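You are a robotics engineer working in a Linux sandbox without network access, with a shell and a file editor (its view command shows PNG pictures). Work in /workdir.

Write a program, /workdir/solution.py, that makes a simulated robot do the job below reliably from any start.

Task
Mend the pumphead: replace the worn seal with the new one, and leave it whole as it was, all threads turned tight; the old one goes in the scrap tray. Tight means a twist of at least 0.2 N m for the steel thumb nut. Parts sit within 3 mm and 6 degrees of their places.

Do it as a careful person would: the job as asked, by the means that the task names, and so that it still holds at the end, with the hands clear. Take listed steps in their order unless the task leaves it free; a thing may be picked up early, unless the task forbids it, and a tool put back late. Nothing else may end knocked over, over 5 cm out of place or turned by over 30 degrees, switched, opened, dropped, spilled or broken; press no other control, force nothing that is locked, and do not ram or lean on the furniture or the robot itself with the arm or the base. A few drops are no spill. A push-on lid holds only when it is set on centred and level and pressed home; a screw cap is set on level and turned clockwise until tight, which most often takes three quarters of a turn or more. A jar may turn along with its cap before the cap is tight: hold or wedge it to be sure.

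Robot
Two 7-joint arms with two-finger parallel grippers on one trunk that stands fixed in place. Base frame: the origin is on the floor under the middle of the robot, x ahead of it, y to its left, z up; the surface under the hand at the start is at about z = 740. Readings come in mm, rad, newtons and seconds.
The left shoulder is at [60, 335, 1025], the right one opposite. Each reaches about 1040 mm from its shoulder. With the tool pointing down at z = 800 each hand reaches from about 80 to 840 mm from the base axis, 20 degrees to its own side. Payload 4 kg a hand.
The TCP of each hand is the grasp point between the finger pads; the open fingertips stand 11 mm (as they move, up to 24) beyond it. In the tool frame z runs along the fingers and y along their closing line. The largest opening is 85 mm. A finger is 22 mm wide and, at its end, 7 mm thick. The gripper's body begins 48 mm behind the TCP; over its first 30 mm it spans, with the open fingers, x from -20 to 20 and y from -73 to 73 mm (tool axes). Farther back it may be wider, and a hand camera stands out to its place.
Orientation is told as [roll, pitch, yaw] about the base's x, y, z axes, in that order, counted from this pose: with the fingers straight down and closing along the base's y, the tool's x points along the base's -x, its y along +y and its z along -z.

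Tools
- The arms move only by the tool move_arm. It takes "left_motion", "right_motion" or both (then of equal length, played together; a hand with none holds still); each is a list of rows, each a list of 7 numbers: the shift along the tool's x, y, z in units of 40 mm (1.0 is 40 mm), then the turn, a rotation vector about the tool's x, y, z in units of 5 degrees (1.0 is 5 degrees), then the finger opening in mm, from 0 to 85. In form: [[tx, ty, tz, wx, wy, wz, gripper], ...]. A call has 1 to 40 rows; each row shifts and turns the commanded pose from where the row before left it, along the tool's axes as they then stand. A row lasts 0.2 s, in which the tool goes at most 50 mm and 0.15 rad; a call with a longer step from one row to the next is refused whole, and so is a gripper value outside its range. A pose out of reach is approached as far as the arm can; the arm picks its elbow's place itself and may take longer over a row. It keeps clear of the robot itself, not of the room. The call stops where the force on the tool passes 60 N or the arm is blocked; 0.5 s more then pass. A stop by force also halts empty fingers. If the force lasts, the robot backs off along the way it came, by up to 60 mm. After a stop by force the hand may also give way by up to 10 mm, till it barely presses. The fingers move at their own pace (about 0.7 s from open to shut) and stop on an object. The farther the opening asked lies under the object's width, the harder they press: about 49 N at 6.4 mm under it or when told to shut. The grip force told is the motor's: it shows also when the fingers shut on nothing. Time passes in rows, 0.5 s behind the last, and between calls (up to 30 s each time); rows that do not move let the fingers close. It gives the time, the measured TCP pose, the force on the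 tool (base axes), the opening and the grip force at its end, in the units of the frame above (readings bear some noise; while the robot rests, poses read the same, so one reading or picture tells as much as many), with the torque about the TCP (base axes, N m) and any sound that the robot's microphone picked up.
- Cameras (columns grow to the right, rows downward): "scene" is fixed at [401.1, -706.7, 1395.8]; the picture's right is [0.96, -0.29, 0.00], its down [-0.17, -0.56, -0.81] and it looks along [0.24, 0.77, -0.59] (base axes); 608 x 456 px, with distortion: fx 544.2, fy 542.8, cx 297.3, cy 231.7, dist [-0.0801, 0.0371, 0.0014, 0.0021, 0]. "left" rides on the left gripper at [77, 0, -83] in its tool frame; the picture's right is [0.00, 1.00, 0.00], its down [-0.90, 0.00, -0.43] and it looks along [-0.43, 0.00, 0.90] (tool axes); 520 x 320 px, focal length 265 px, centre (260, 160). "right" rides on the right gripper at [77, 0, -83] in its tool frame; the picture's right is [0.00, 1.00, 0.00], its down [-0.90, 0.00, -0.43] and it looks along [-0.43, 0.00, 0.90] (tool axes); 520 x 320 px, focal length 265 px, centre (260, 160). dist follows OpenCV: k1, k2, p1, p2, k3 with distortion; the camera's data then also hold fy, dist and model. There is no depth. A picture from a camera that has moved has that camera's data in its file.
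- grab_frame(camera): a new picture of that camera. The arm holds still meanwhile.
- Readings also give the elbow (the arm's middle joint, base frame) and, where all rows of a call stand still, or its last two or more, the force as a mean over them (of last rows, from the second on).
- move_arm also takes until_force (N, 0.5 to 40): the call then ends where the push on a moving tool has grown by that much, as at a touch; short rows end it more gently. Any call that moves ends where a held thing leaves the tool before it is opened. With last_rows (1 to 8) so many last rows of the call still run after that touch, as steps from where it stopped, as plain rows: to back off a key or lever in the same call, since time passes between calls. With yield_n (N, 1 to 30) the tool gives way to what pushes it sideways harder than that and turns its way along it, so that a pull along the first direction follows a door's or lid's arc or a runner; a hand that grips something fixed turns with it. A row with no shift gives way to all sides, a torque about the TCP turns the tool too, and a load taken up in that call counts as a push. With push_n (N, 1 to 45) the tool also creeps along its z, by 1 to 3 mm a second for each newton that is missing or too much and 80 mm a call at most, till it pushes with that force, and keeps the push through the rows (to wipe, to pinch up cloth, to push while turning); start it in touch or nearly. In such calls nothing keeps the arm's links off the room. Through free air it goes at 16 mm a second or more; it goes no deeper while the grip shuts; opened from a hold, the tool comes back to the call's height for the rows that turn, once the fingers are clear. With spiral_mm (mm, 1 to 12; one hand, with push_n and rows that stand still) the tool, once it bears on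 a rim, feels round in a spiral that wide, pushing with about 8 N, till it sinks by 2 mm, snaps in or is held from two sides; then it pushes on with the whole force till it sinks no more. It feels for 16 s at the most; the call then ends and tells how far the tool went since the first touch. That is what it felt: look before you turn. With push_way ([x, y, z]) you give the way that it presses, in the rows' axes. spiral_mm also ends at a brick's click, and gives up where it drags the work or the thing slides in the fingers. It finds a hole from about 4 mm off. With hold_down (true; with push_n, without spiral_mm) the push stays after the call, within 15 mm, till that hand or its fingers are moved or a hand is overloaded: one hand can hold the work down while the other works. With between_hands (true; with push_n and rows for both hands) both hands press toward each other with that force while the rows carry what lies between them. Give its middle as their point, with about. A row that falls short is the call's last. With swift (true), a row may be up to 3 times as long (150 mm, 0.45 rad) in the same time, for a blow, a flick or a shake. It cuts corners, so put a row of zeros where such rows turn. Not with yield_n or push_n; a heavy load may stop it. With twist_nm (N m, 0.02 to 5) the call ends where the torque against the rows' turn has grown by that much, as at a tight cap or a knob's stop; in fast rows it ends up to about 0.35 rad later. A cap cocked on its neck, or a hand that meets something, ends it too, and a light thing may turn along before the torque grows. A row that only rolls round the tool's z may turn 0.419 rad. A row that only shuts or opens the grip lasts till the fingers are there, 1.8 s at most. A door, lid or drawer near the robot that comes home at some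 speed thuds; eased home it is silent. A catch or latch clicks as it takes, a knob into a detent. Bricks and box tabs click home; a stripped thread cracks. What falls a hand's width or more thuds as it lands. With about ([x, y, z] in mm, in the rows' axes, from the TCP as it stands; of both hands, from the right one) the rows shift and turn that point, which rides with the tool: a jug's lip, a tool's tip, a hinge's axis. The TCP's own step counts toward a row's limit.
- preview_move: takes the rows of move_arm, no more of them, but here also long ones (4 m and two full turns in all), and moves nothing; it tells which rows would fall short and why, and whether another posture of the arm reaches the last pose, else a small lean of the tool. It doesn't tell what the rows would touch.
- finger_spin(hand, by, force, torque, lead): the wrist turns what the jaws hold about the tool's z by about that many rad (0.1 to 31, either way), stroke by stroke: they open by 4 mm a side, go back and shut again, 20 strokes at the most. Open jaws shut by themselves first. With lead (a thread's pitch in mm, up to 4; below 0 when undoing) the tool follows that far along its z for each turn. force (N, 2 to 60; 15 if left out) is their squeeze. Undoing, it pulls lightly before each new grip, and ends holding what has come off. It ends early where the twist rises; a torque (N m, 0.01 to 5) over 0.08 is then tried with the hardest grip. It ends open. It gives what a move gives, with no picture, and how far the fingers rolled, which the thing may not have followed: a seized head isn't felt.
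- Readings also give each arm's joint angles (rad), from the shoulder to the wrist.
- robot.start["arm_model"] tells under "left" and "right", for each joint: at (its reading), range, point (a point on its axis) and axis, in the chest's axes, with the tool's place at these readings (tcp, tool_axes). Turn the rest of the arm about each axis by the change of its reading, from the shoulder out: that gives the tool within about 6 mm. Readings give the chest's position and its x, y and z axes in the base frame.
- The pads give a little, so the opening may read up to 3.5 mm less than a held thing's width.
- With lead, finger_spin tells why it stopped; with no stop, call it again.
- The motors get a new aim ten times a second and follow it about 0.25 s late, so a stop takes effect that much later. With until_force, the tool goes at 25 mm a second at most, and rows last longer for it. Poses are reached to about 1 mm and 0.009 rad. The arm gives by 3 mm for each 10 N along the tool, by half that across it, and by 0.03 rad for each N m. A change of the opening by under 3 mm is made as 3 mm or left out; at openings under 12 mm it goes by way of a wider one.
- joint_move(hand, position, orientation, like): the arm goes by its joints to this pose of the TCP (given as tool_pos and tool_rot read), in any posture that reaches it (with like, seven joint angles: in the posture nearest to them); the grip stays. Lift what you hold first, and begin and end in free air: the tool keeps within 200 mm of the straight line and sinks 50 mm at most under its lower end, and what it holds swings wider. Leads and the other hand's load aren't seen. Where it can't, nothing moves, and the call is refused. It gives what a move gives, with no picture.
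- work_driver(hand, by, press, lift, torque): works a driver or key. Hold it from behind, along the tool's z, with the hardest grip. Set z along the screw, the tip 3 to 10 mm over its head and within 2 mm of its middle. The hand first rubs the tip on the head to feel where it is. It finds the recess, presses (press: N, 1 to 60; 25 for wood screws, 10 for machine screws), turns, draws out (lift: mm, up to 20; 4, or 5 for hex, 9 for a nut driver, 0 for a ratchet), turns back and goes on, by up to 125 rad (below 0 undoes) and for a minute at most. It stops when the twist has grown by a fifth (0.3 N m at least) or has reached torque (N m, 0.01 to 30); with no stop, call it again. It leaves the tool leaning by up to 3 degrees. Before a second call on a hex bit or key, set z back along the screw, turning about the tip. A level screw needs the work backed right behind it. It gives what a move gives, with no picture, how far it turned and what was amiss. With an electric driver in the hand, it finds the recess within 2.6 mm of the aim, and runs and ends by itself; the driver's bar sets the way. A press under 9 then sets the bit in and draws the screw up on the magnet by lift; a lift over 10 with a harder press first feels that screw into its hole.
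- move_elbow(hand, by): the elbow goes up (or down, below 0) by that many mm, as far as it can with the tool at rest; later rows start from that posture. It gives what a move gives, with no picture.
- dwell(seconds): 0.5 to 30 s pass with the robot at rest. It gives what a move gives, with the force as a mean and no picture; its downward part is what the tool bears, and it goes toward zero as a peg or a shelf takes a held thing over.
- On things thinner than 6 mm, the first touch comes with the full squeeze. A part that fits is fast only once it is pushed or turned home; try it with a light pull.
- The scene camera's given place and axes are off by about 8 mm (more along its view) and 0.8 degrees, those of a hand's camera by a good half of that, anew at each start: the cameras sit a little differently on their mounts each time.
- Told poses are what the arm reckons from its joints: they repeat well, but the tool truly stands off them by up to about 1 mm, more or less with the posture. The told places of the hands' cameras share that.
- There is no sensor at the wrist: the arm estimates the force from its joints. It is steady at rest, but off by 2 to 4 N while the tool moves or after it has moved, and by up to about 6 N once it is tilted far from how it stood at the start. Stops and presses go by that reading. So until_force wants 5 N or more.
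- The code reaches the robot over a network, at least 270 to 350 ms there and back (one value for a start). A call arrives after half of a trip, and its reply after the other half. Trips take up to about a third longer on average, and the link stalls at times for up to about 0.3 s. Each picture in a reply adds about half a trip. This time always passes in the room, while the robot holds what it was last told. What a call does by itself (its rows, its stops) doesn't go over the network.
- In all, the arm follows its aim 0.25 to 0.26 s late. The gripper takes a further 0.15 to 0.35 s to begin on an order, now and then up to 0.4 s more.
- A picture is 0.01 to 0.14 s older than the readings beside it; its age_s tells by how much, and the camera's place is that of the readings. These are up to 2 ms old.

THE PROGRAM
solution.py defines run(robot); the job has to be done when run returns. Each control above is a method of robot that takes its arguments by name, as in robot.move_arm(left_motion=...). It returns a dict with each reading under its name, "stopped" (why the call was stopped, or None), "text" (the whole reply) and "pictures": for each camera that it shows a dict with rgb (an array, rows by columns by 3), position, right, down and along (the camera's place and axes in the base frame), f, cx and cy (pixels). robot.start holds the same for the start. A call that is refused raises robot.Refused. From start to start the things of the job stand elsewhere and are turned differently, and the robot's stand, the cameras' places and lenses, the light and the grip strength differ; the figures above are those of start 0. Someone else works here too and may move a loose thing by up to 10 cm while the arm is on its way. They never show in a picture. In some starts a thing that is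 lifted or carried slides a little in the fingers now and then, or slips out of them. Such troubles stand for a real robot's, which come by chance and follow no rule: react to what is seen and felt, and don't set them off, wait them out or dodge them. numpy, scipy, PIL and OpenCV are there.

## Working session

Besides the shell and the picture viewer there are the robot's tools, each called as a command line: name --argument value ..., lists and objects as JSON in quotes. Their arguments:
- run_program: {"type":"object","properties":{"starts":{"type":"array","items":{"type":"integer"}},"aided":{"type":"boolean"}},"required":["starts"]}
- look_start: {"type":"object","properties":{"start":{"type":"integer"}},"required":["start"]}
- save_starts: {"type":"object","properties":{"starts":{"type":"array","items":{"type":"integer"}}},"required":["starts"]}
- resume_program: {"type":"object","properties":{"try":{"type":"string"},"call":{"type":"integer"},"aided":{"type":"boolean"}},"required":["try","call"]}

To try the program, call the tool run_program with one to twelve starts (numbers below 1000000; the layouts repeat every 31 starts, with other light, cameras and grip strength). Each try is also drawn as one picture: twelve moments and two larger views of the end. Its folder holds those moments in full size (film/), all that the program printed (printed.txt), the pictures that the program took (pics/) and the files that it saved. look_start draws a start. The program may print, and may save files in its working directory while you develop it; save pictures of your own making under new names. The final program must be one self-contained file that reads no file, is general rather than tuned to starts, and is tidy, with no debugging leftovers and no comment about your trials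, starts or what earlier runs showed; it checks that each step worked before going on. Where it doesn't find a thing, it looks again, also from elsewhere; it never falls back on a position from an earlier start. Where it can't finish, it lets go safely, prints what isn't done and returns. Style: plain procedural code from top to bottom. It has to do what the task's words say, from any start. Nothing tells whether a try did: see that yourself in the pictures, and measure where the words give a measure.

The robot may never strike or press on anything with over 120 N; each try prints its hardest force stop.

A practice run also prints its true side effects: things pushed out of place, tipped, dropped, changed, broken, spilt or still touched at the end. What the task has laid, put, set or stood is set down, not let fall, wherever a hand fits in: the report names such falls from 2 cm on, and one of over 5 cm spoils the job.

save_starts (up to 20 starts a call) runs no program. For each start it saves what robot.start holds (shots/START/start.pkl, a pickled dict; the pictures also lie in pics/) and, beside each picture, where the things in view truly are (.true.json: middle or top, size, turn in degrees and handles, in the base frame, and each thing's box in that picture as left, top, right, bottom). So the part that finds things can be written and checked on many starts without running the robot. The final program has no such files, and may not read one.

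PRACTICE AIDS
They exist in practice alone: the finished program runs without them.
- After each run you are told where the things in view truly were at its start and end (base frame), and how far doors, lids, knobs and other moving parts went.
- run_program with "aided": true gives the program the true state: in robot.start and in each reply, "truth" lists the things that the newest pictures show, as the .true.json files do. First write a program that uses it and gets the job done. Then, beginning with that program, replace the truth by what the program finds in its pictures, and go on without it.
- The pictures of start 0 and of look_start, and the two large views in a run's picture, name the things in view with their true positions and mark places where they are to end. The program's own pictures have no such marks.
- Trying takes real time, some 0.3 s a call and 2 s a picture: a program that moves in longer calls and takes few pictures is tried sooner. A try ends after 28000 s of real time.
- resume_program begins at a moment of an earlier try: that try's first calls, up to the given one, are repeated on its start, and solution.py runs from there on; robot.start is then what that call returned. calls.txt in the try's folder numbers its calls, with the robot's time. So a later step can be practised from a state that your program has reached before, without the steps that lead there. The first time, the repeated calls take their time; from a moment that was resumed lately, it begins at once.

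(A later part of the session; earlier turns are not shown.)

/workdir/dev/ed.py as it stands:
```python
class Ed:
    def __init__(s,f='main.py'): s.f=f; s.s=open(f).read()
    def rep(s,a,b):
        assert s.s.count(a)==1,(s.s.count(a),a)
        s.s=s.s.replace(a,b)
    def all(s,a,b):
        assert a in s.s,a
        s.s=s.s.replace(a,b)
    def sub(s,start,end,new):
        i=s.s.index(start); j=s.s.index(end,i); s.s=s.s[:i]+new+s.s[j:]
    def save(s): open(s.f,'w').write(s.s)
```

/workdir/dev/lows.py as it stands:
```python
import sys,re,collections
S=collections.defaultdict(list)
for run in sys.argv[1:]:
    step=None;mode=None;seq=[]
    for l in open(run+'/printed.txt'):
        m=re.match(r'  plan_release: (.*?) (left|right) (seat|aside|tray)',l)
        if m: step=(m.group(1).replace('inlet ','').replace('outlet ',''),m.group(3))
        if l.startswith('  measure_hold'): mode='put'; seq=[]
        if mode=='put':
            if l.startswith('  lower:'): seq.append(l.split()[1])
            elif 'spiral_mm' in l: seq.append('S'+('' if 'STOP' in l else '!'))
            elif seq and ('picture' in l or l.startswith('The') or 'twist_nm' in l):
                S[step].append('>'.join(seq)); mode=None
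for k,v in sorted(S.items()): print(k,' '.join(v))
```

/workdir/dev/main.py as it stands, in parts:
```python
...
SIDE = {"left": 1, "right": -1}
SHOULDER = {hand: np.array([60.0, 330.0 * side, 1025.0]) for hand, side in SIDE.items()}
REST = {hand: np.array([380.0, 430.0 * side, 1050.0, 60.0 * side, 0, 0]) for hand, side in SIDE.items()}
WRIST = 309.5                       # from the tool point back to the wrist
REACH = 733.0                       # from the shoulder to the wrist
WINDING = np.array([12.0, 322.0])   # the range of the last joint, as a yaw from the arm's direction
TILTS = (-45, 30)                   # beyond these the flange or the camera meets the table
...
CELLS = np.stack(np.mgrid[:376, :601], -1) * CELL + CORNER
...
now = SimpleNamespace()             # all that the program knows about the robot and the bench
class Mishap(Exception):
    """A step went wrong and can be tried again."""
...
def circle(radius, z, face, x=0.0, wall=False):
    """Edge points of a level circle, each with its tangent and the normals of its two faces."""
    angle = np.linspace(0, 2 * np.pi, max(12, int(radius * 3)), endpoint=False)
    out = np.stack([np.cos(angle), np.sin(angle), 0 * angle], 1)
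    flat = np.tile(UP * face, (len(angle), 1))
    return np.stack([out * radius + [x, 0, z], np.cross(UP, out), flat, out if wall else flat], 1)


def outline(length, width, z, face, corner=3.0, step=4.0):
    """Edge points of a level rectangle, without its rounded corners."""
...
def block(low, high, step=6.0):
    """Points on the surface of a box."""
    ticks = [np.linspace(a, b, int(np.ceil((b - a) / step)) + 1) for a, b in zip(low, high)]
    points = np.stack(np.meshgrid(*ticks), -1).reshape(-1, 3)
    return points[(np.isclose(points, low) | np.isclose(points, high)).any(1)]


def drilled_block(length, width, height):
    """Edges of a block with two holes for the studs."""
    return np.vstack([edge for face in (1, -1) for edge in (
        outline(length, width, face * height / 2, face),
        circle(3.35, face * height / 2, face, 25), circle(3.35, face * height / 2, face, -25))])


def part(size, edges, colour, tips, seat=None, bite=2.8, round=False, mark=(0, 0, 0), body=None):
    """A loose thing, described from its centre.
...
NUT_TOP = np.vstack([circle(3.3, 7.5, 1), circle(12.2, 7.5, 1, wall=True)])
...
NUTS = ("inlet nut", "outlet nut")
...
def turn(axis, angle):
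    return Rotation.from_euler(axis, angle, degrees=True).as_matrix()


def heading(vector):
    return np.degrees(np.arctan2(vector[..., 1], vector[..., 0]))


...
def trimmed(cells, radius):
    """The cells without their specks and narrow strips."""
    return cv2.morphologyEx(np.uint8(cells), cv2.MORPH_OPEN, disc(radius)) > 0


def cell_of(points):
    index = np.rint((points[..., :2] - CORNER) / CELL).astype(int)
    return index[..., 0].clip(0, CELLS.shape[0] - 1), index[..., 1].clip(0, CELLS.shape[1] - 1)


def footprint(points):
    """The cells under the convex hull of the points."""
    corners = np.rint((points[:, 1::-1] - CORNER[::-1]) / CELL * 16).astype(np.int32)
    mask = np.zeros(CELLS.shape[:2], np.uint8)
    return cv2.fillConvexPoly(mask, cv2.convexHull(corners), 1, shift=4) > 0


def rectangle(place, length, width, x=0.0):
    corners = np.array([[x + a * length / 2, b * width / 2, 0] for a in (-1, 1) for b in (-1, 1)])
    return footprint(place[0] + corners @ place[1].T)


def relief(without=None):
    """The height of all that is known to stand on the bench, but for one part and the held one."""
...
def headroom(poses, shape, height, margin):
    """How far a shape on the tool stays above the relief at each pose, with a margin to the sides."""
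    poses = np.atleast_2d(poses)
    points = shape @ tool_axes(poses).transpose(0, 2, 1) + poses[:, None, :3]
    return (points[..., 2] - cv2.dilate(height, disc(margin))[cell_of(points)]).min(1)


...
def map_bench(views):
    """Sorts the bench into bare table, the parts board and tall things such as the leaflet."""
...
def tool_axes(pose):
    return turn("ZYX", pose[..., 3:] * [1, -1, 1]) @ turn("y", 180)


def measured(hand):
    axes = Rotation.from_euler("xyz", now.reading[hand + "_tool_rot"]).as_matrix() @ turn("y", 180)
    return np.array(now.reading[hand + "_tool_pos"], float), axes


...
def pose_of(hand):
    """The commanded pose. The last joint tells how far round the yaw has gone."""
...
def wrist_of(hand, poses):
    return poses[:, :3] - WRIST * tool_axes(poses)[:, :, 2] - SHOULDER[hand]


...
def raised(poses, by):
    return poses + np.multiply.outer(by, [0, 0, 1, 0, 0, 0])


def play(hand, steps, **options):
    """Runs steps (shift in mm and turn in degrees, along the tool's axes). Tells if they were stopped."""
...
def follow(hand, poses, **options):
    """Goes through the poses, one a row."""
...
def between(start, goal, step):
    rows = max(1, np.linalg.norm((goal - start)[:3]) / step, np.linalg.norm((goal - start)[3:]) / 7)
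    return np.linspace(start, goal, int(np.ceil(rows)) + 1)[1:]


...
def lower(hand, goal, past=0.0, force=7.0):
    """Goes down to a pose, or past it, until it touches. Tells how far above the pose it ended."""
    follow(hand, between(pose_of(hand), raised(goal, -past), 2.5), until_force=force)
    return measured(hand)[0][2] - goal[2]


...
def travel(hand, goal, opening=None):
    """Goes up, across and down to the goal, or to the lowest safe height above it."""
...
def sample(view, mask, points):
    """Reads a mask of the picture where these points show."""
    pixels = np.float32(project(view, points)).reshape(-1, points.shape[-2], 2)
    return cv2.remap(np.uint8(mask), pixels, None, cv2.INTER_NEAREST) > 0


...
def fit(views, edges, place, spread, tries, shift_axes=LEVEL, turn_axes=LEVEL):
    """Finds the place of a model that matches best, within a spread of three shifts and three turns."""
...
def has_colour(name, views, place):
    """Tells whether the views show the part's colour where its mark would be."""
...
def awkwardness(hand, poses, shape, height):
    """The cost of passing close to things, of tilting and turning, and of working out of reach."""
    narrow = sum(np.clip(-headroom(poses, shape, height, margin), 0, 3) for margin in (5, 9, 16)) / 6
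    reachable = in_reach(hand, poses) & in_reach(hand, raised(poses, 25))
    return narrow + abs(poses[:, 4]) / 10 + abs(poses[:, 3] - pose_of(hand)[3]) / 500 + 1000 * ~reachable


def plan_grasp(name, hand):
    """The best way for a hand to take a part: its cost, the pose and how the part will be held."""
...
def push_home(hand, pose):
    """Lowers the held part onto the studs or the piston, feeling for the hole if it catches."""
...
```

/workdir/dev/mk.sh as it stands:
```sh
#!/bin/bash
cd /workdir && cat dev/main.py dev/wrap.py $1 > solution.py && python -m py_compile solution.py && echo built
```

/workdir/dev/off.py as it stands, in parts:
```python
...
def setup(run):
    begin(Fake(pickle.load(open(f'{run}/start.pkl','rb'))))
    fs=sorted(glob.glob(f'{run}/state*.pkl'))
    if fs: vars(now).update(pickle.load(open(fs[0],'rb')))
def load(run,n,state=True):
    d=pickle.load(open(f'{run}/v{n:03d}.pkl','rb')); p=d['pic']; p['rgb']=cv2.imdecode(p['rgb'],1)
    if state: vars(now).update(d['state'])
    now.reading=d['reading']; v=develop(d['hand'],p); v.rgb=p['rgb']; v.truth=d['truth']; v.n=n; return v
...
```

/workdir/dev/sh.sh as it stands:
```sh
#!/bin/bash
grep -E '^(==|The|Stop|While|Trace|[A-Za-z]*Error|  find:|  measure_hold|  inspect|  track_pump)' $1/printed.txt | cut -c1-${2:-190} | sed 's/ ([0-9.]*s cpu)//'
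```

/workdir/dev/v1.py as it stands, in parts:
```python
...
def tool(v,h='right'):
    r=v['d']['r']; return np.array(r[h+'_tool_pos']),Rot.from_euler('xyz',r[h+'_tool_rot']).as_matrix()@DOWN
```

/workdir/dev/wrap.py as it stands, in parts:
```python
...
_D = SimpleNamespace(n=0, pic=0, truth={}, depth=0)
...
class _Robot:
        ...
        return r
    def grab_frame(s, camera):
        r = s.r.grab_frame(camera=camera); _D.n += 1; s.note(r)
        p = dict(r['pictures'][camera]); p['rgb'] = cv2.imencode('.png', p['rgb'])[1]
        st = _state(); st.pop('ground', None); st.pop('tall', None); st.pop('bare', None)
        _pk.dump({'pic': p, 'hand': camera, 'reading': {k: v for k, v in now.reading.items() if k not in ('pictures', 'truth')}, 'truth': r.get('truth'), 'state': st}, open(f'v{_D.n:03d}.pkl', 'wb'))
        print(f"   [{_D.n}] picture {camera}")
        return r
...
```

```bash
cd /workdir && cat > /tmp/a.py <<'E'
import sys; sys.path.insert(0,'/workdir/dev')
from off import *
np.set_printoptions(precision=2)
rest={h:[] for h in SIDE}; rows=[]
for f in sorted(glob.glob('runs/02[01]*/v*.pkl')):
    if 'start2/' in f: continue
    d=pickle.load(open(f,'rb')); r=d['reading']; now.reading=r
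    for h in SIDE:
        if np.linalg.norm(np.array(r[h+'_tool_pos'])-REST[h][:3])<5: rest[h].append(r[h+'_joint angles'])
    h=d['hand']; p,a=measured(h); w=p-WRIST*a[:,2]-SHOULDER[h]; dd=np.linalg.norm(w)
    beta=np.arccos(np.clip((314.4**2+dd**2-420.8**2)/(2*314.4*dd),-1,1))
    el=np.arcsin(w[2]/dd)-beta; hd=np.arctan2(w[1],w[0])
    fo=np.array([np.cos(el)*np.cos(hd),np.cos(el)*np.sin(hd),np.sin(el)])
    q=r[h+'_joint angles']
    rows.append([np.arccos(fo@a[:,2]),q[5],np.degrees(np.arccos(-a[2,2])),dd])
rows=np.array(rows); e=rows[:,1]-rows[:,0]
print('q6-model',np.percentile(e,[0,5,50,95,100])); print(rows[rows[:,2]>15])
for h in SIDE: print(h,np.percentile(rest[h],[5,50,95],axis=0))
E
python /tmp/a.py; grep -h "out of reach" runs/021_start1/printed.txt | cut -c1-300 | head; grep "plan_release: head" runs/021_start1/printed.txt | cut -c1-120;  grep -c "out of reach" runs/021_*/printed.txt
```

```text
q6-model [-0.85  0.    0.06  0.3   0.49]
[[  1.3    1.15  45.15 602.93]
 [  2.05   2.05  30.1  725.78]
 [  2.09   2.04  56.49 723.47]
 [  0.75  -0.1   44.98 333.34]
 [  0.76  -0.07  44.92 330.25]]
left [[-1.4   0.07 -1.56  1.74 -0.05  1.29  1.86]
 [-0.55  0.09 -0.26  1.76  0.02  1.3   2.37]
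 [ 0.32  0.46  0.68  1.78  0.47  1.41  2.47]]
right [[-1.39  0.08 -1.94  1.74  0.01  1.29  1.4 ]
 [-1.19  0.17 -1.02  1.75  0.15  1.3   2.23]
 [-0.38  0.85 -0.08  1.77  0.79  1.72  2.39]]
   [208] 713s l n=16 p=[563.   44.4 893.6] r=[ -27.1    2.5 -134.6] j7=-1.29 F=[ 0.5  0.6 -5.4] Tz=0.22 o=33.5 g=40.0   ['left hand out of reach, approached as far as the arm can: row 9 (row 9: joint 6 at its end (1 is at the shoulder); short by 13.0 mm and 0.122 rad)']
   [209] 715s l n=8 p=[552.6  40.6 882.6] r=[ -30.     3.  -140.4] j7=-1.22 F=[-0.1  0.6 -5.1] Tz=0.42 o=33.5 g=39.8   ['left hand out of reach, approached as far as the arm can: row 2 (row 2: joint 6 at its end (1 is at the shoulder); short by 15.0 mm and 0.122 rad)']
   [211] 718s l n=7 p=[547.5  38.6 877.1] r=[ -31.5    2.8 -143.5] j7=-1.19 F=[ 0.5  1.2 -5.6] Tz=0.34 o=33.5 g=39.6   ['left hand out of reach, approached as far as the arm can: row 1 (row 1: joint 6 at its end (1 is at the shoulder); short by 7.0 mm and 0.052 rad)']
   [212] 719s l n=7 p=[539.1  33.7 867.4] r=[ -34.3    2.8 -149. ] j7=-1.08 F=[-0.9  0.7 -5.2] Tz=0.36 o=33.5 g=39.5   ['left hand out of reach, approached as far as the arm can: row 2 (row 2: joint 6 at its end (1 is at the shoulder); short by 16.0 mm and 0.122 rad)']
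   [213] 722s l n=40 p=[525.6  25.1 844.7] r=[ -39.5    2.8 -157.9] j7=-1.02 F=[ 0.3 -1.3 -5.8] Tz=0.34 o=33.5 g=39.6 {'until_force': 7.0}  ['left hand out of reach, approached as far as the arm can: row 13 (row 13: joint 6 at its end (1 is at the shoulder); short by 4.0 mm and 0.035 rad)']
   [214] 724s l n=5 p=[513.2  19.8 833. ] r=[ -44.6    2.5 -164.7] j7=-0.90 F=[-0.5  0.  -3.7] Tz=0.3 o=33.5 g=39.2   ['left hand out of reach, approached as far as the arm can: row 2 (row 2: joint 6 at its end (1 is at the shoulder); short by 6.0 mm and 0.052 rad)']
  plan_release: head block left aside [489.2   5.6 778.4 179.6  -4.3 -57. ] (0.1s cpu)
  plan_release: head block right aside [ 498.5    8.2  779.2 -134.9  -14.3  -57. ] (0.1s cpu)
  plan_release: head block left aside [489.2   5.6 778.4 179.6  -4.3 -57. ] (0.1s cpu)
  plan_release: head block left aside [488.    3.9 777.7 179.6  -0.3 -57. ] (0.1s cpu)
  plan_release: head block left aside [488.    3.9 777.7 179.6  -0.3 -57. ] (0.1s cpu)
  plan_release: head block left aside [485.7 -15.5 777.7 164.6  -0.3 -57. ] (0.1s cpu)
runs/021_start0/printed.txt:0
runs/021_start1/printed.txt:6
runs/021_start10/printed.txt:0
runs/021_start13/printed.txt:0
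runs/021_start17/printed.txt:0
runs/021_start19/printed.txt:0
runs/021_start2/printed.txt:5
runs/021_start22/printed.txt:0
runs/021_start25/printed.txt:0
runs/021_start3/printed.txt:0
runs/021_start4/printed.txt:0
runs/021_start6/printed.txt:0/tmp/a.py:15: RuntimeWarning: invalid value encountered in arccos
  rows.append([np.arccos(fo@a[:,2]),q[5],np.degrees(np.arccos(-a[2,2])),dd])
```

```bash
cd /workdir/dev && cp main.py main_v2.py && cat > /tmp/e.py <<'E'
from ed import Ed
e=Ed()
e.rep('''REST = {hand: np.array([380.0, 430.0 * side, 1050.0, 60.0 * side, 0, 0]) for hand, side in SIDE.items()}
WRIST = 309.5                       # from the tool point back to the wrist
''','''REST = {hand: np.array([450.0, 460.0 * side, 1030.0, 60.0 * side, 0, 0]) for hand, side in SIDE.items()}
POSTURE = [-0.6, 0.35, -0.3, 1.6, 0.1, 1.3, 2.4]  # joint angles at rest: elbow up, nothing turned over
UPPER_ARM, FOREARM = 420.8, 314.4
WRIST = 309.5                       # from the tool point back to the wrist
''')
# marks
e.sub('def part(size','NUT_TOP =','''def part(size, edges, marks, tips, seat=None, bite=2.8, round=False, body=None):
    """A loose thing, described from its centre.

    The marks tell which colour it shows where, and it is spotted by the first of them. It can lie
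    tipped about its x axis by any of the tips. Its seat is counted from the pump's foot, and the
    fingertips reach past its centre by the bite.
    """
    size, edges = np.array(size, float), np.vstack(edges)
    colour, mark = next(iter(marks.items()), (None, CENTRE))
    body = np.vstack(body) if body else edges[:, 0] if round else block(-size / 2, size / 2)
    return SimpleNamespace(size=size, edges=edges, marks=marks, colour=colour, mark=np.array(mark, float),
                           tips=tips, seat=seat, bite=bite, round=round, body=body)


''')
e.sub('NUT_TOP =','NUTS =','''NUT_TOP = np.vstack([circle(3.3, 7.5, 1), circle(12.3, 7.5, 1, wall=True)])
NUT = [NUT_TOP, circle(12.9, -1.5, -1, wall=True), circle(7, -7.5, -1),
       circle(3.2, 7.5, 1), circle(3.2, -7.5, -1), circle(3.3, -7.5, -1)]  # the dark hole counts twice
SEAL = [circle(3.3, 4.5, 1), circle(5.3, 4.5, 1), circle(6.9, 4.5, 1), circle(8.9, 4.5, 1, wall=True),
        circle(8.7, -4.5, -1, wall=True), circle(3.3, -4.5, -1)]
PARTS = {
    "inlet nut": part((26, 26, 15), NUT, {}, (0, 45, 90, 180), (25, 0, 102.5), bite=4.0, round=True),
    "outlet nut": part((26, 26, 15), NUT, {}, (0, 45, 90, 180), (-25, 0, 102.5), bite=4.0, round=True),
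    "clamp bar": part((70, 22, 9), [drilled_block(69.5, 21.6, 9)], {"blue": CENTRE}, (0, 90), (0, 0, 90.5)),
    "head block": part((100, 34, 30), [drilled_block(69.9, 33.8, 30), circle(9.2, -15, -1)],
                       {"blue": (46, 0, 0), "red": (-46, 0, 0)}, (0, 90, -90, 180), (0, 0, 71), bite=6.0,
                       body=[block((-35, -17, -15), (35, 17, 15)), block((-50, -5, -5), (50, 5, 5))]),
    "worn seal": part((18, 18, 9), SEAL, {"brown": CENTRE}, (0, 45, 90, 180), (0, 0, 68.5), round=True),
    "new seal": part((18, 18, 9), SEAL, {"yellow": CENTRE}, (0, 45, 90, 180), (0, 0, 68.5), round=True),
    "scrap tray": part((120, 90, 22), [outline(119.5, 89.5, 11, 1, 10), outline(115, 85.5, 11, 1, 10)],
                       {"red": CENTRE}, (0,)),
}
BOARD = (170, 200, 8)
''')
e.rep('LEVEL = np.eye(3)\n','LEVEL = np.eye(3)\nCENTRE = (0, 0, 0)\n')
e.sub('def has_colour','def is_other_part','''def has_colour(name, views, place):
    """Tells whether the views show one of the part's marks where it would be, or no colour on bare steel."""
    def share(colour, mark):
        around = block([-4] * 3, [4] * 3, 2) * (6 if name == "scrap tray" else 1)
        return max(sample(view, view.colour[colour], place[0] + place[1] @ mark + around).mean() for view in views)

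    if PARTS[name].marks:
        return any(share(colour, mark) > 0.1 for colour, mark in PARTS[name].marks.items())
    return all(share(colour, CENTRE) < 0.3 for colour in ("yellow", "brown", "blue", "red"))


''')
e.rep('''    found = level if axes[2, 2] > 0.95 and level.gain > 0.92 * found.gain else found
    if found.quality < 0.2 or found.gain < (0.1 if thing.colour else 0.13):
        return False
    now.place[name] = level.place if found is level else (centre, axes)
''','''    found = level if level.gain > (0.92 if axes[2, 2] > 0.95 else 1.0) * found.gain else found
    if found.quality < 0.2 or found.gain < 0.11:
        return False
    now.place[name] = level.place if found is level else (centre, axes)
''')
# board
e.rep('''            now.ground[footprint(CELLS[labels == label])] = 8
''','''            middle, _, yaw = cv2.minAreaRect(np.float32(CELLS[labels == label]))
            fits = [fit(views, outline(*BOARD, 1, step=8), (np.r_[middle, now.table], turn("z", yaw + way)),
                        (12, 12, 0, 0, 0, 6), 2000) for way in (0, 90)]
            now.ground[rectangle(max(fits, key=lambda found: found.gain).place, *BOARD[:2])] = BOARD[2]
''')
e.rep('''    tall = trimmed(seen & ~bare & ~known & (now.ground == 0), 24)''','''    tall = trimmed(seen & ~bare & ~known & (now.ground == 0), 24)''')
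# reach
e.rep('''def in_reach(hand, poses):
    wrist = wrist_of(hand, poses)
    winding = SIDE[hand] * (poses[:, 3] - heading(wrist))
    return ((np.linalg.norm(wrist, axis=1) <= REACH) & (np.linalg.norm(wrist[:, :2], axis=1) >= 260)
            & (winding >= WINDING[0] - 1) & (winding <= WINDING[1] + 1))
''','''def wrist_bend(hand, poses):
    """The angle between the forearm and the tool, with the elbow up."""
    wrist = wrist_of(hand, poses)
    span = np.linalg.norm(wrist, axis=1)
    cosine = np.clip((FOREARM ** 2 + span ** 2 - UPPER_ARM ** 2) / (2 * FOREARM * span), -1, 1)
    droop = np.degrees(np.arccos(cosine) - np.arcsin(wrist[:, 2] / span))
    forearm = turn("ZY", np.c_[heading(wrist), droop])[:, :, 0]
    return np.degrees(np.arccos((forearm * tool_axes(poses)[:, :, 2]).sum(1)))


def in_reach(hand, poses):
    wrist = wrist_of(hand, poses)
    winding = SIDE[hand] * (poses[:, 3] - heading(wrist))
    return ((np.linalg.norm(wrist, axis=1) <= REACH) & (np.linalg.norm(wrist[:, :2], axis=1) >= 260)
            & (winding >= WINDING[0] - 1) & (winding <= WINDING[1] + 1) & (wrist_bend(hand, poses) < 108))
''')
e.rep('''        if play(hand, steps, **options):
            return True
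    return False
''','''        if play(hand, steps, **options) or "out of reach" in now.reading["text"]:
            return
''')
e.rep('''    """Goes through the poses, one a row."""''','''    """Goes through the poses, one a row, as far as it gets."""''')
e.rep('''    now.aim[hand] = (position + 0.3 * (real_position - position),
                     Rotation.from_rotvec(0.3 * error).as_matrix() @ axes)
''','''    share = 0.3 if np.linalg.norm(real_position - position) < 3.5 else 0.9
    now.aim[hand] = (position + share * (real_position - position),
                     Rotation.from_rotvec(share * error).as_matrix() @ axes)
''')
e.rep('''    follow(hand, between(pose_of(hand), raised(goal, -past), 2.5), until_force=force)
    return measured(hand)[0][2] - goal[2]
''','''    follow(hand, between(pose_of(hand), raised(goal, -past), 2.5), until_force=force)
    position, axes = measured(hand)
    askew = Rotation.from_matrix(axes.T @ tool_axes(goal)).magnitude()
    if np.linalg.norm(position[:2] - goal[:2]) > 6 or askew > np.radians(5):
        raise Mishap("the arm could not take the pose for it")
    return position[2] - goal[2]
''')
e.rep('''def held_shape(hold):''','''def unfold(hand):
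    """Brings an arm to rest by its joints, in the posture that all other moves count on."""
    now.reading = now.robot.joint_move(hand=hand, position=REST[hand][:3].tolist(),
                                       orientation=np.radians([0, 0, REST[hand][3]]).tolist(), like=POSTURE)
    now.aim[hand] = measured(hand)


def held_shape(hold):''')
e.rep('''    travel("right", REST["right"])
    for y, twist''','''    for hand in SIDE:
        unfold(hand)
    for y, twist''')
e.rep('''    """The cost of passing close to things, of tilting and turning, and of working out of reach."""
    narrow = sum(np.clip(-headroom(poses, shape, height, margin), 0, 3) for margin in (5, 9, 16)) / 6
    reachable = in_reach(hand, poses) & in_reach(hand, raised(poses, 25))
    return narrow + abs(poses[:, 4]) / 10 + abs(poses[:, 3] - pose_of(hand)[3]) / 500 + 1000 * ~reachable
''','''    """The cost of passing close to things, of straining the arm and of repeating a pose that has failed."""
    cost = sum(np.clip(-headroom(poses, shape, height, margin), 0, 3) for margin in (5, 9, 16)) / 6
    cost += abs(poses[:, 4]) / 10 + abs(poses[:, 3] - pose_of(hand)[3]) / 500
    cost += np.maximum(0, wrist_bend(hand, raised(poses, 100)) - 100) / 5
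    cost += np.maximum(0, 380 - np.linalg.norm(wrist_of(hand, poses), axis=1)) / 50
    for failed in now.failed:
        alike = np.cos(np.radians(poses[:, 3] - failed[3]))
        cost += (alike ** 8 * 2 + (alike > 0.9)) * (np.linalg.norm(poses[:, :3] - failed[:3], axis=1) < 40)
    return cost + 1000 * ~(in_reach(hand, poses) & in_reach(hand, raised(poses, 25)))
''')
e.sub('''    cost = (awkwardness(hand, poses, shape, height) + rise + abs(offset''','def free_spots','''    misses = (offset[:, 2] > length + thing.size[2] / 2 - 2) | (abs(offset[:, 0]) > 7)
    cost = (awkwardness(hand, poses, shape, height) + rise + abs(offset[:, 0]) / 4 + abs(lean) / 20
            + abs(lean - lean.clip(*TILTS)) / 2 + 5 * np.maximum(0, offset[:, 2] - length) + 1000 * misses)
    best = cost.argmin()
    facing = 0 if thing.round or tool[best, :, 1] @ axes[:, 1] > 0 else 180
    hold = SimpleNamespace(name=name, width=width, offset=offset[best], lean=lean[best], facing=facing, tip=tip)
    return cost[best], poses[best], hold


''')
e.rep('''    now.failed.append((now.place[name][0], pose[3]))
''','''    now.failed.append(pose)
''')
e.sub('''    if lower(hand, pose, past=6) > 3.5:
        play(hand, np.zeros''','''    if now.hold.name not in NUTS:
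        lower''','''    for _ in range(3):
        if lower(hand, pose, past=6) < 2.5:
            break
        play(hand, np.zeros((2, 6)), push_n=10, spiral_mm=4)
        pose = np.r_[measured(hand)[0][:2], pose[2:]]
        if measured(hand)[0][2] - pose[2] < 2.5:
            break
        play(hand, np.tile([0, 0, -4, 0, 0, 0], (4, 1)))
        now.aim[hand] = measured(hand)
    else:
        raise Mishap("it did not go down onto its seat")
''')
e.rep('''    if goal == "seat":
        push_home(hand, pose)
''','''    now.failed.append(pose)
    if goal == "seat":
        push_home(hand, pose)
''')
e.rep('''        raise Mishap("something is in the way under it")

''','''        raise Mishap("something is in the way under it")
    now.failed.pop()

''')
e.save()
E
PYTHONPATH=. python /tmp/e.py && python - <<'E'
from ed import Ed
e=Ed('/workdir/dev/wrap.py')
e.rep('''    def grab_frame(s, camera):''','''    def joint_move(s, **k):
        r = s.r.joint_move(**k); _D.n += 1; h = k['hand']
        print(f"   [{_D.n}] {r['clock']:.0f}s joint_move {h} p={np.array(r[h+'_tool_pos'])} r={np.degrees(r[h+'_tool_rot'])} q={r[h+'_joint angles']} {r['stopped']}")
        return r
    def grab_frame(s, camera):''')
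e.save()
E
cd /workdir && cat > /tmp/a.py <<'E'
import sys; sys.path.insert(0,'/workdir/dev')
from off import *
for run in sorted(glob.glob('runs/021_*')):
    if not glob.glob(run+'/state*'): continue
    setup(run)
    ns=sorted(int(f[-7:-4]) for f in glob.glob(run+'/v*.pkl'))[:12]
    views=[load(run,n,False) for n in ns]
    o=[o for o in pickle.load(open(run+'/start.pkl','rb'))['truth'] if 'board' in o['name']][0]
    T=rectangle((np.array(o['centre']),turn('z',o['yaw'])),170,200)
    now.ground[:]=0; t=time.time(); map_bench(views); G=now.ground==8
    print(run,(T&~G).sum(),(G&~T).sum(),T.sum(),CELLS[G].mean(0)-CELLS[T].mean(0),round(time.time()-t,1))
    if run.endswith('22'):
        g=now.ground.copy(); vars(now).update(pickle.load(open(run+'/state224.pkl','rb'))); load(run,227); now.ground=g
        now.place['new seal']=(np.array([610.3,198.4,748.4]),turn('z',91)@turn('y',38))
        for h in SIDE: print(plan_grasp('new seal',h))
E
python /tmp/a.py
```

```text
runs/021_start0 150 136 8691 [-2.1 -0.8] 3.1
runs/021_start1 67 64 8690 [ 0.1 -1.1] 3.1
runs/021_start10 114 106 8695 [-1.7 -0.5] 3.2
runs/021_start13 137 131 8688 [-1.4  1.5] 3.4
runs/021_start17 130 74 8690 [-1.3  0.8] 3.3
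runs/021_start19 152 89 8706 [-0.1  1.8] 3.3
runs/021_start22 56 52 8689 [-0.1  0.9] 3.3
(np.float64(5.580887073454061), array([610.2, 202.1, 772.2,  91. , -10. ,   0. ]), namespace(name='new seal', width=np.float64(18.0), offset=array([-0.5,  0. , 24.1]), lean=np.float64(28.000000000000014), facing=0, tip=0))
(np.float64(20.644976925006084), array([610.3, 199.6, 775.1, -89. , -10. ,   0. ]), namespace(name='new seal', width=np.float64(18.0), offset=array([-5.8,  0. , 26.1]), lean=np.float64(-48.0), facing=0, tip=0))
runs/021_start25 114 117 8688 [-2.  -0.4] 3.3
runs/021_start3 74 77 8688 [ 1.5 -0.1] 3.3
runs/021_start4 63 37 8708 [ 0.1 -0.7] 3.3
runs/021_start6 43 46 8685 [0.4 0.5] 3.4
```

```bash
cd /workdir && cat > /tmp/a.py <<'E'
import sys; sys.path.insert(0,'/workdir/dev')
from off import *
import inspect as I
run='runs/021_start22'
setup(run)
ns=sorted(int(f[-7:-4]) for f in glob.glob(run+'/v*.pkl'))[:12]
views=[load(run,n,False) for n in ns]
now.ground[:]=0; map_bench(views)
g=now.ground.copy(); vars(now).update(pickle.load(open(run+'/state224.pkl','rb'))); load(run,227); now.ground=g
now.place['new seal']=(np.array([610.3,198.4,748.4]),turn('z',91)@turn('y',38))
h=relief('new seal')-now.table
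i,j=cell_of(now.place['new seal'][0])
print(CELLS[i,j-8:j+8,1]); print(np.rint(h[i-14:i+14:4,j-8:j+8]).astype(int))
src=I.getsource(M.plan_grasp).replace("    best = cost.argmin()","    [print(poses[k],'rise %.1f'%rise[k],offset[k],'lean %.0f'%lean[k],in_reach(hand,poses[k:k+1]),'%.1f'%cost[k]) for k in np.argsort(cost)[:14]]\n    best = cost.argmin()")
exec(src,vars(M))
M.plan_grasp('new seal','left')
E
python /tmp/a.py; grep -A12 "== new seal" runs/019_start22/printed.txt | cut -c1-160 | tail -4;  bash dev/sh.sh runs/019_start22 | sed -n '/== new seal/,/== head/p'
```

```text
[182. 184. 186. 188. 190. 192. 194. 196. 198. 200. 202. 204. 206. 208. 210. 212.]
[[0 0 0 0 0 0 0 0 0 0 0 0 0 0 0 0]
 [8 8 8 8 8 8 0 0 0 0 0 0 0 0 0 0]
 [8 8 8 8 8 8 0 0 0 0 0 0 0 0 0 0]
 [8 8 8 8 8 8 0 0 0 0 0 0 0 0 0 0]
 [8 8 8 8 8 8 0 0 0 0 0 0 0 0 0 0]
 [8 8 8 8 8 8 8 0 0 0 0 0 0 0 0 0]
 [8 8 8 8 8 8 8 0 0 0 0 0 0 0 0 0]]
[610.2 202.1 772.2  91.  -10.    0. ] rise 2.8 [-0.5  0.  24.1] lean 28 [ True] 5.6
[610.1 209.1 767.8  91.  -30.    0. ] rise 0.9 [-0.4  0.  22.2] lean 8 [ True] 5.6
[610.2 205.7 770.2  91.  -20.    0. ] rise 1.7 [-0.6  0.  23. ] lean 18 [ True] 5.8
[610.2 202.1 772.2 271.   10.    0. ] rise 2.8 [ 0.5 -0.  24.1] lean -28 [ True] 5.9
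[610.1 209.1 767.8 271.   30.    0. ] rise 0.9 [ 0.4 -0.  22.2] lean -8 [ True] 6.0
[610.2 205.7 770.2 271.   20.    0. ] rise 1.7 [ 0.6 -0.  23. ] lean -18 [ True] 6.1
[610.1 210.4 768.3  91.  -20.    0. ] rise 1.5 [ 4.5  0.  22.8] lean 18 [ True] 6.6
[610.1 207.  771.3  91.  -10.    0. ] rise 2.7 [ 4.5 -0.  24. ] lean 28 [ True] 6.6
[610.3 201.  772.1  91.  -20.    0. ] rise 1.9 [-5.6 -0.  23.2] lean 18 [ True] 6.8
[610.3 197.2 773.2  91.  -10.    0. ] rise 2.9 [-5.5  0.  24.2] lean 28 [ True] 6.8
[610.2 204.8 770.3  91.  -30.    0. ] rise 0.9 [-5.4  0.  22.2] lean 8 [ True] 6.9
[610.1 210.4 768.3 271.   20.    0. ] rise 1.5 [-4.5 -0.  22.8] lean -18 [ True] 6.9
[610.1 207.  771.3 271.   10.    0. ] rise 2.7 [-4.5  0.  24. ] lean -28 [ True] 6.9
[610.3 201.  772.1 271.   20.    0. ] rise 1.9 [ 5.6  0.  23.2] lean -18 [ True] 7.1
```

```bash
cd /workdir/dev && sed -i 's|abs(offset\[:, 0\]) / 4 + abs(lean) / 20|abs(offset[:, 0]) / 4 + abs(lean) / 10|' main.py && grep -n "abs(lean) / 10" main.py && bash mk.sh
```

```text
941:    cost = (awkwardness(hand, poses, shape, height) + rise + abs(offset[:, 0]) / 4 + abs(lean) / 10
built
```

run_program --starts '[2,1,22]' --aided true

```text
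start 2: the program ran to its end; ended at 1196 s after 483 calls; force stops 0; side effects: none; picture: runs/022_start2/film.png
truly, at the start (base frame, mm): wash housing middle [688.0, -100.0, 789.0], turned -90.0 degrees; seal middle [747.0, 271.0, 744.0], turned -177.0 degrees; steel head block middle [688.0, -100.0, 811.0], turned -90.0 degrees; clamp bar middle [688.0, -100.0, 830.0], turned -90.0 degrees; steel thumb nut middle [688.0, -75.0, 842.0], turned -90.0 degrees; steel thumb nut middle [688.0, -125.0, 842.0], turned -90.0 degrees; scrap top [683.0, -316.0, 744.0], turned -73.0 degrees; dark parts board middle [634.0, 114.0, 746.0], turned -110.0 degrees
truly, at the end (base frame, mm): wash housing middle [688.0, -100.0, 789.0], turned -90.0 degrees; seal middle [688.0, -100.0, 808.0], turned 176.0 degrees; steel head block middle [688.0, -99.0, 811.0], turned -90.0 degrees; clamp bar middle [688.0, -99.0, 830.0], turned -89.0 degrees; steel thumb nut middle [688.0, -75.0, 842.0], turned 110.0 degrees; steel thumb nut middle [688.0, -125.0, 842.0], turned -90.0 degrees; worn seal middle [683.0, -316.0, 748.0], turned -90.0 degrees; scrap top [683.0, -316.0, 744.0], turned -73.0 degrees; red fitting middle [502.0, 537.0, 747.0], turned 90.0 degrees; scrap tray middle [683.0, -316.0, 751.0], turned -73.0 degrees
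                                                                                                                                                                                                                                                                                                                                                                                                                                                                                                                                                                                                                                                                                                                                                                                                                                                                                                                                                                                                                                                                                                                                                                                                                                                                                                                                                                                                                                                                                                                                                                                                                                                                                                                                                                                                                                                                                                                                                                                                                                                                                                                                                                                                                                                                                                                                                                                                                                                                                                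                                                                                                  .

start 1: the program ran to its end; ended at 1115 s after 452 calls; force stops 0; side effects: none; picture: runs/022_start1/film.png
truly, at the start (base frame, mm): wash housing middle [688.0, 50.0, 789.0], turned -90.0 degrees; seal middle [587.0, 384.0, 744.0], turned -98.0 degrees; steel head block middle [688.0, 50.0, 811.0], turned -90.0 degrees; clamp bar middle [688.0, 50.0, 830.0], turned -90.0 degrees; steel thumb nut middle [688.0, 75.0, 842.0], turned -90.0 degrees; steel thumb nut middle [688.0, 25.0, 842.0], turned -90.0 degrees; scrap top [668.0, -173.0, 744.0], turned -108.0 degrees; scrap tray middle [668.0, -173.0, 751.0], turned -108.0 degrees; dark parts board middle [719.0, 308.0, 746.0], turned -92.0 degrees
truly, at the end (base frame, mm): wash housing middle [688.0, 50.0, 789.0], turned -90.0 degrees; steel head block middle [688.0, 50.0, 811.0], turned -90.0 degrees; clamp bar middle [688.0, 50.0, 830.0], turned -90.0 degrees; steel thumb nut middle [688.0, 75.0, 842.0], turned -133.0 degrees; steel thumb nut middle [688.0, 25.0, 842.0], turned -140.0 degrees; worn seal middle [667.0, -174.0, 748.0], turned -66.0 degrees; scrap top [668.0, -173.0, 744.0], turned -108.0 degrees; dark parts board middle [719.0, 308.0, 746.0], turned -92.0 degrees
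                                                                                                                                                                                                                                                                                                                                                                                                                                                                                                                                                                                                                                                                                                                                                                                                                                                                                                                                                                                                                                                                                                                                                                                                                                                                                                                                                                                                                                                                                                                                                                                                                                                                                                                                                                                                                                                                                                                                                                                                                                                                                                                                                                                                                                                                                                                                                                                                                                                                                                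                                                                                                  .

start 22: the program ran to its end; ended at 1147 s after 481 calls; force stops 0; side effects: none; picture: runs/022_start22/film.png
truly, at the start (base frame, mm): wash housing middle [688.0, -100.0, 789.0], turned -90.0 degrees; seal middle [610.0, 199.0, 749.0], turned -178.0 degrees; steel head block middle [688.0, -100.0, 811.0], turned -90.0 degrees; clamp bar middle [688.0, -100.0, 830.0], turned -90.0 degrees; steel thumb nut middle [688.0, -75.0, 842.0], turned -90.0 degrees; steel thumb nut middle [688.0, -125.0, 842.0], turned -90.0 degrees; scrap top [676.0, -259.0, 744.0], turned -115.0 degrees; dark parts board middle [691.0, 110.0, 746.0], turned -88.0 degrees; scrap tray middle [676.0, -259.0, 751.0], turned -115.0 degrees
truly, at the end (base frame, mm): wash housing middle [688.0, -100.0, 789.0], turned -90.0 degrees; seal middle [688.0, -100.0, 808.0], turned 163.0 degrees; steel head block middle [687.0, -100.0, 811.0], turned -90.0 degrees; clamp bar middle [688.0, -99.0, 830.0], turned -90.0 degrees; steel thumb nut middle [688.0, -75.0, 842.0], turned -152.0 degrees; steel thumb nut middle [688.0, -125.0, 842.0], turned -81.0 degrees; worn seal middle [675.0, -257.0, 748.0], turned -90.0 degrees; scrap top [676.0, -259.0, 744.0], turned -115.0 degrees; scrap tray middle [676.0, -259.0, 751.0], turned -115.0 degrees
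                                                                                                                                                                                                                                                                                                                                                                                                                                                                                                                                                                                                                                                                                                                                                                                                                                                                                                                                                                                                                                                                                                                                                                                                                                                                                                                                                                                                                                                                                                                                                                                                                                                                                                                                                                                                                                                                                                                                                                                                                                                                                                                                                                                                                                                                                                                                                                                                                                                                                                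                                                                                                  .
```

View /workdir/runs/022_start2/film.png

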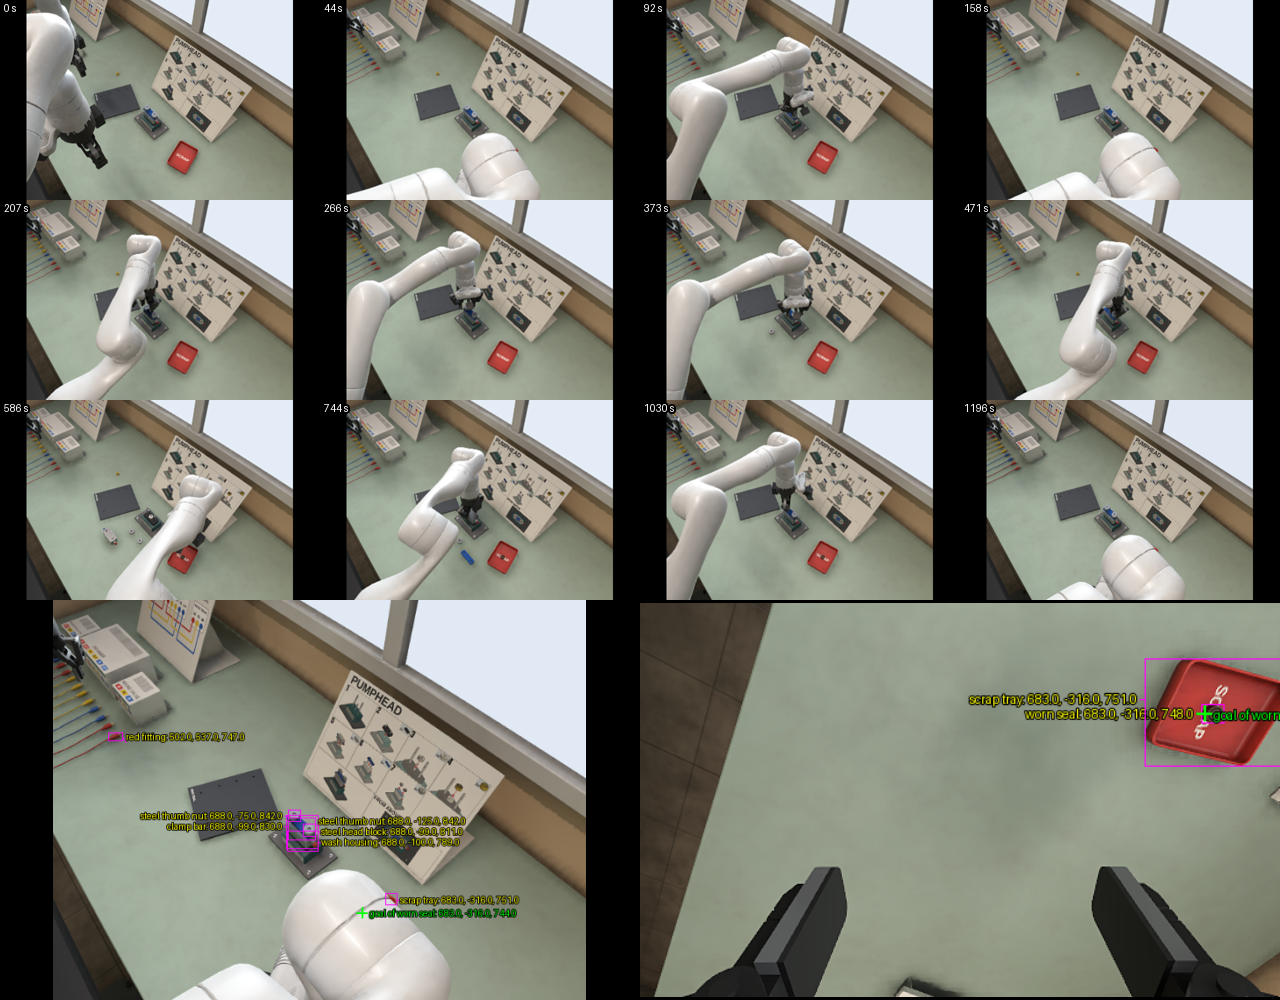

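```bash
cd /workdir && python - <<'E'
import pickle,glob,collections
S=collections.defaultdict(set)
for f in glob.glob('runs/0[12]*/v*.pkl'):
    try: d=pickle.load(open(f,'rb'))
    except Exception: continue
    for o in d.get('truth') or []:
        if o['name'] not in('wash housing','seal','worn seal','steel head block','clamp bar','steel thumb nut','scrap','scrap tray','dark parts board'):
            S[o['name']].add((f.split('/')[1].split('_')[1],tuple(o.get('centre',o.get('top'))),tuple(o['size'])))
for k,v in S.items(): print(k,sorted(v))
E
for s in 2 1 22; do grep -E "^(The|Stop|While|Trace)|joint_move|out of reach" runs/022_start$s/printed.txt | cut -c1-200; done; python dev/lows.py runs/022_*
```

```text
pump leaflet [('start0', (969.0, -77.0, 873.0), (420.0, 193.0, 265.0)), ('start1', (960.0, 61.0, 873.0), (420.0, 193.0, 265.0)), ('start10', (961.0, -134.0, 873.0), (420.0, 193.0, 265.0)), ('start13', (926.0, -77.0, 873.0), (420.0, 193.0, 265.0)), ('start17', (897.0, 157.0, 873.0), (420.0, 193.0, 265.0)), ('start19', (939.0, 127.0, 873.0), (420.0, 193.0, 265.0)), ('start2', (925.0, -138.0, 873.0), (420.0, 193.0, 265.0)), ('start22', (928.0, -74.0, 873.0), (420.0, 193.0, 265.0)), ('start25', (866.0, -169.0, 873.0), (420.0, 193.0, 265.0)), ('start3', (895.0, 198.0, 873.0), (420.0, 193.0, 265.0)), ('start4', (918.0, 117.0, 873.0), (420.0, 193.0, 265.0)), ('start6', (923.0, -68.0, 873.0), (420.0, 193.0, 265.0)), ('start9', (858.0, 69.0, 873.0), (420.0, 193.0, 265.0))]
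red fitting [('start0', (502.0, 587.0, 747.0), (14.0, 14.0, 42.0)), ('start17', (502.0, 637.0, 747.0), (14.0, 14.0, 42.0)), ('start22', (502.0, 537.0, 747.0), (14.0, 14.0, 42.0)), ('start25', (502.0, 537.0, 747.0), (14.0, 14.0, 42.0)), ('start9', (452.0, 687.0, 747.0), (14.0, 14.0, 42.0))]
backup ring [('start0', (688.0, -50.0, 800.0), (18.0, 17.0, 8.0)), ('start1', (688.0, 50.0, 800.0), (18.0, 17.0, 8.0)), ('start10', (688.0, -100.0, 800.0), (18.0, 17.0, 8.0)), ('start13', (638.0, -100.0, 800.0), (18.0, 17.0, 8.0)), ('start17', (688.0, 0.0, 800.0), (18.0, 17.0, 8.0)), ('start19', (688.0, 0.0, 800.0), (18.0, 17.0, 8.0)), ('start2', (688.0, -100.0, 800.0), (18.0, 17.0, 8.0)), ('start22', (688.0, -100.0, 800.0), (18.0, 17.0, 8.0)), ('start25', (688.0, -100.0, 800.0), (18.0, 17.0, 8.0)), ('start3', (638.0, 150.0, 800.0), (18.0, 17.0, 8.0)), ('start4', (638.0, 50.0, 800.0), (18.0, 17.0, 8.0)), ('start6', (638.0, -100.0, 800.0), (18.0, 17.0, 8.0)), ('start9', (638.0, 50.0, 800.0), (18.0, 17.0, 8.0))]
manifold lid [('start3', (638.0, -660.0, 768.0), (204.0, 88.0, 56.0)), ('start9', (638.0, -760.0, 768.0), (204.0, 88.0, 56.0))]
   [1] 3s joint_move left p=[ 449.5  460.2 1029.9] r=[-0.2  0.  59.8] q=[-0.552, 0.281, -0.295, 1.597, 0.082, 1.274, 2.34] None
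   [2] 11s joint_move right p=[ 450.3 -459.8 1029.9] r=[  0.   -0.1 -60.2] q=[-0.557, 0.284, -0.309, 1.592, 0.091, 1.278, 2.323] None
The new seal: the fingers did not close on it.
The seal is replaced, the nuts are tight and the worn seal lies in the scrap tray.
   [1] 3s joint_move left p=[ 450.1  460.2 1030.3] r=[-0.2  0.1 60. ] q=[-0.536, 0.279, -0.274, 1.593, 0.075, 1.278, 2.346] None
   [2] 5s joint_move right p=[ 449.6 -460.6 1029.8] r=[  0.    0.  -60.2] q=[-0.572, 0.286, -0.326, 1.592, 0.094, 1.279, 2.321] None
The seal is replaced, the nuts are tight and the worn seal lies in the scrap tray.
   [1] 3s joint_move left p=[ 450.1  460.7 1030.2] r=[ 0.   0.2 60. ] q=[-0.56, 0.286, -0.309, 1.588, 0.087, 1.283, 2.334] None
   [2] 7s joint_move right p=[ 449.6 -460.  1030.3] r=[  0.1   0.2 -60.1] q=[-0.559, 0.284, -0.305, 1.592, 0.084, 1.281, 2.334] None
The seal is replaced, the nuts are tight and the worn seal lies in the scrap tray.
('clamp bar', 'aside') 0.1 0.7 0.2
('clamp bar', 'seat') 0.1>0.2 -0.1>-0.1 1.0>1.0
('head block', 'aside') -0.3 0.3 0.3
('head block', 'seat') 0.5>0.5 49.5>S!>0.3 8.7>S>0.2
('new seal', 'aside') 0.2 -2.7
('new seal', 'seat') 1.4>1.2 1.7>1.2 -1.1>-1.2
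('nut', 'aside') 0.8 1.4 0.0 0.4 0.6 0.4
('nut', 'seat') 0.1 0.2 -1.2 -1.1 -0.9 -0.4
('worn seal', 'tray') -2.5 0.5 -1.6
```

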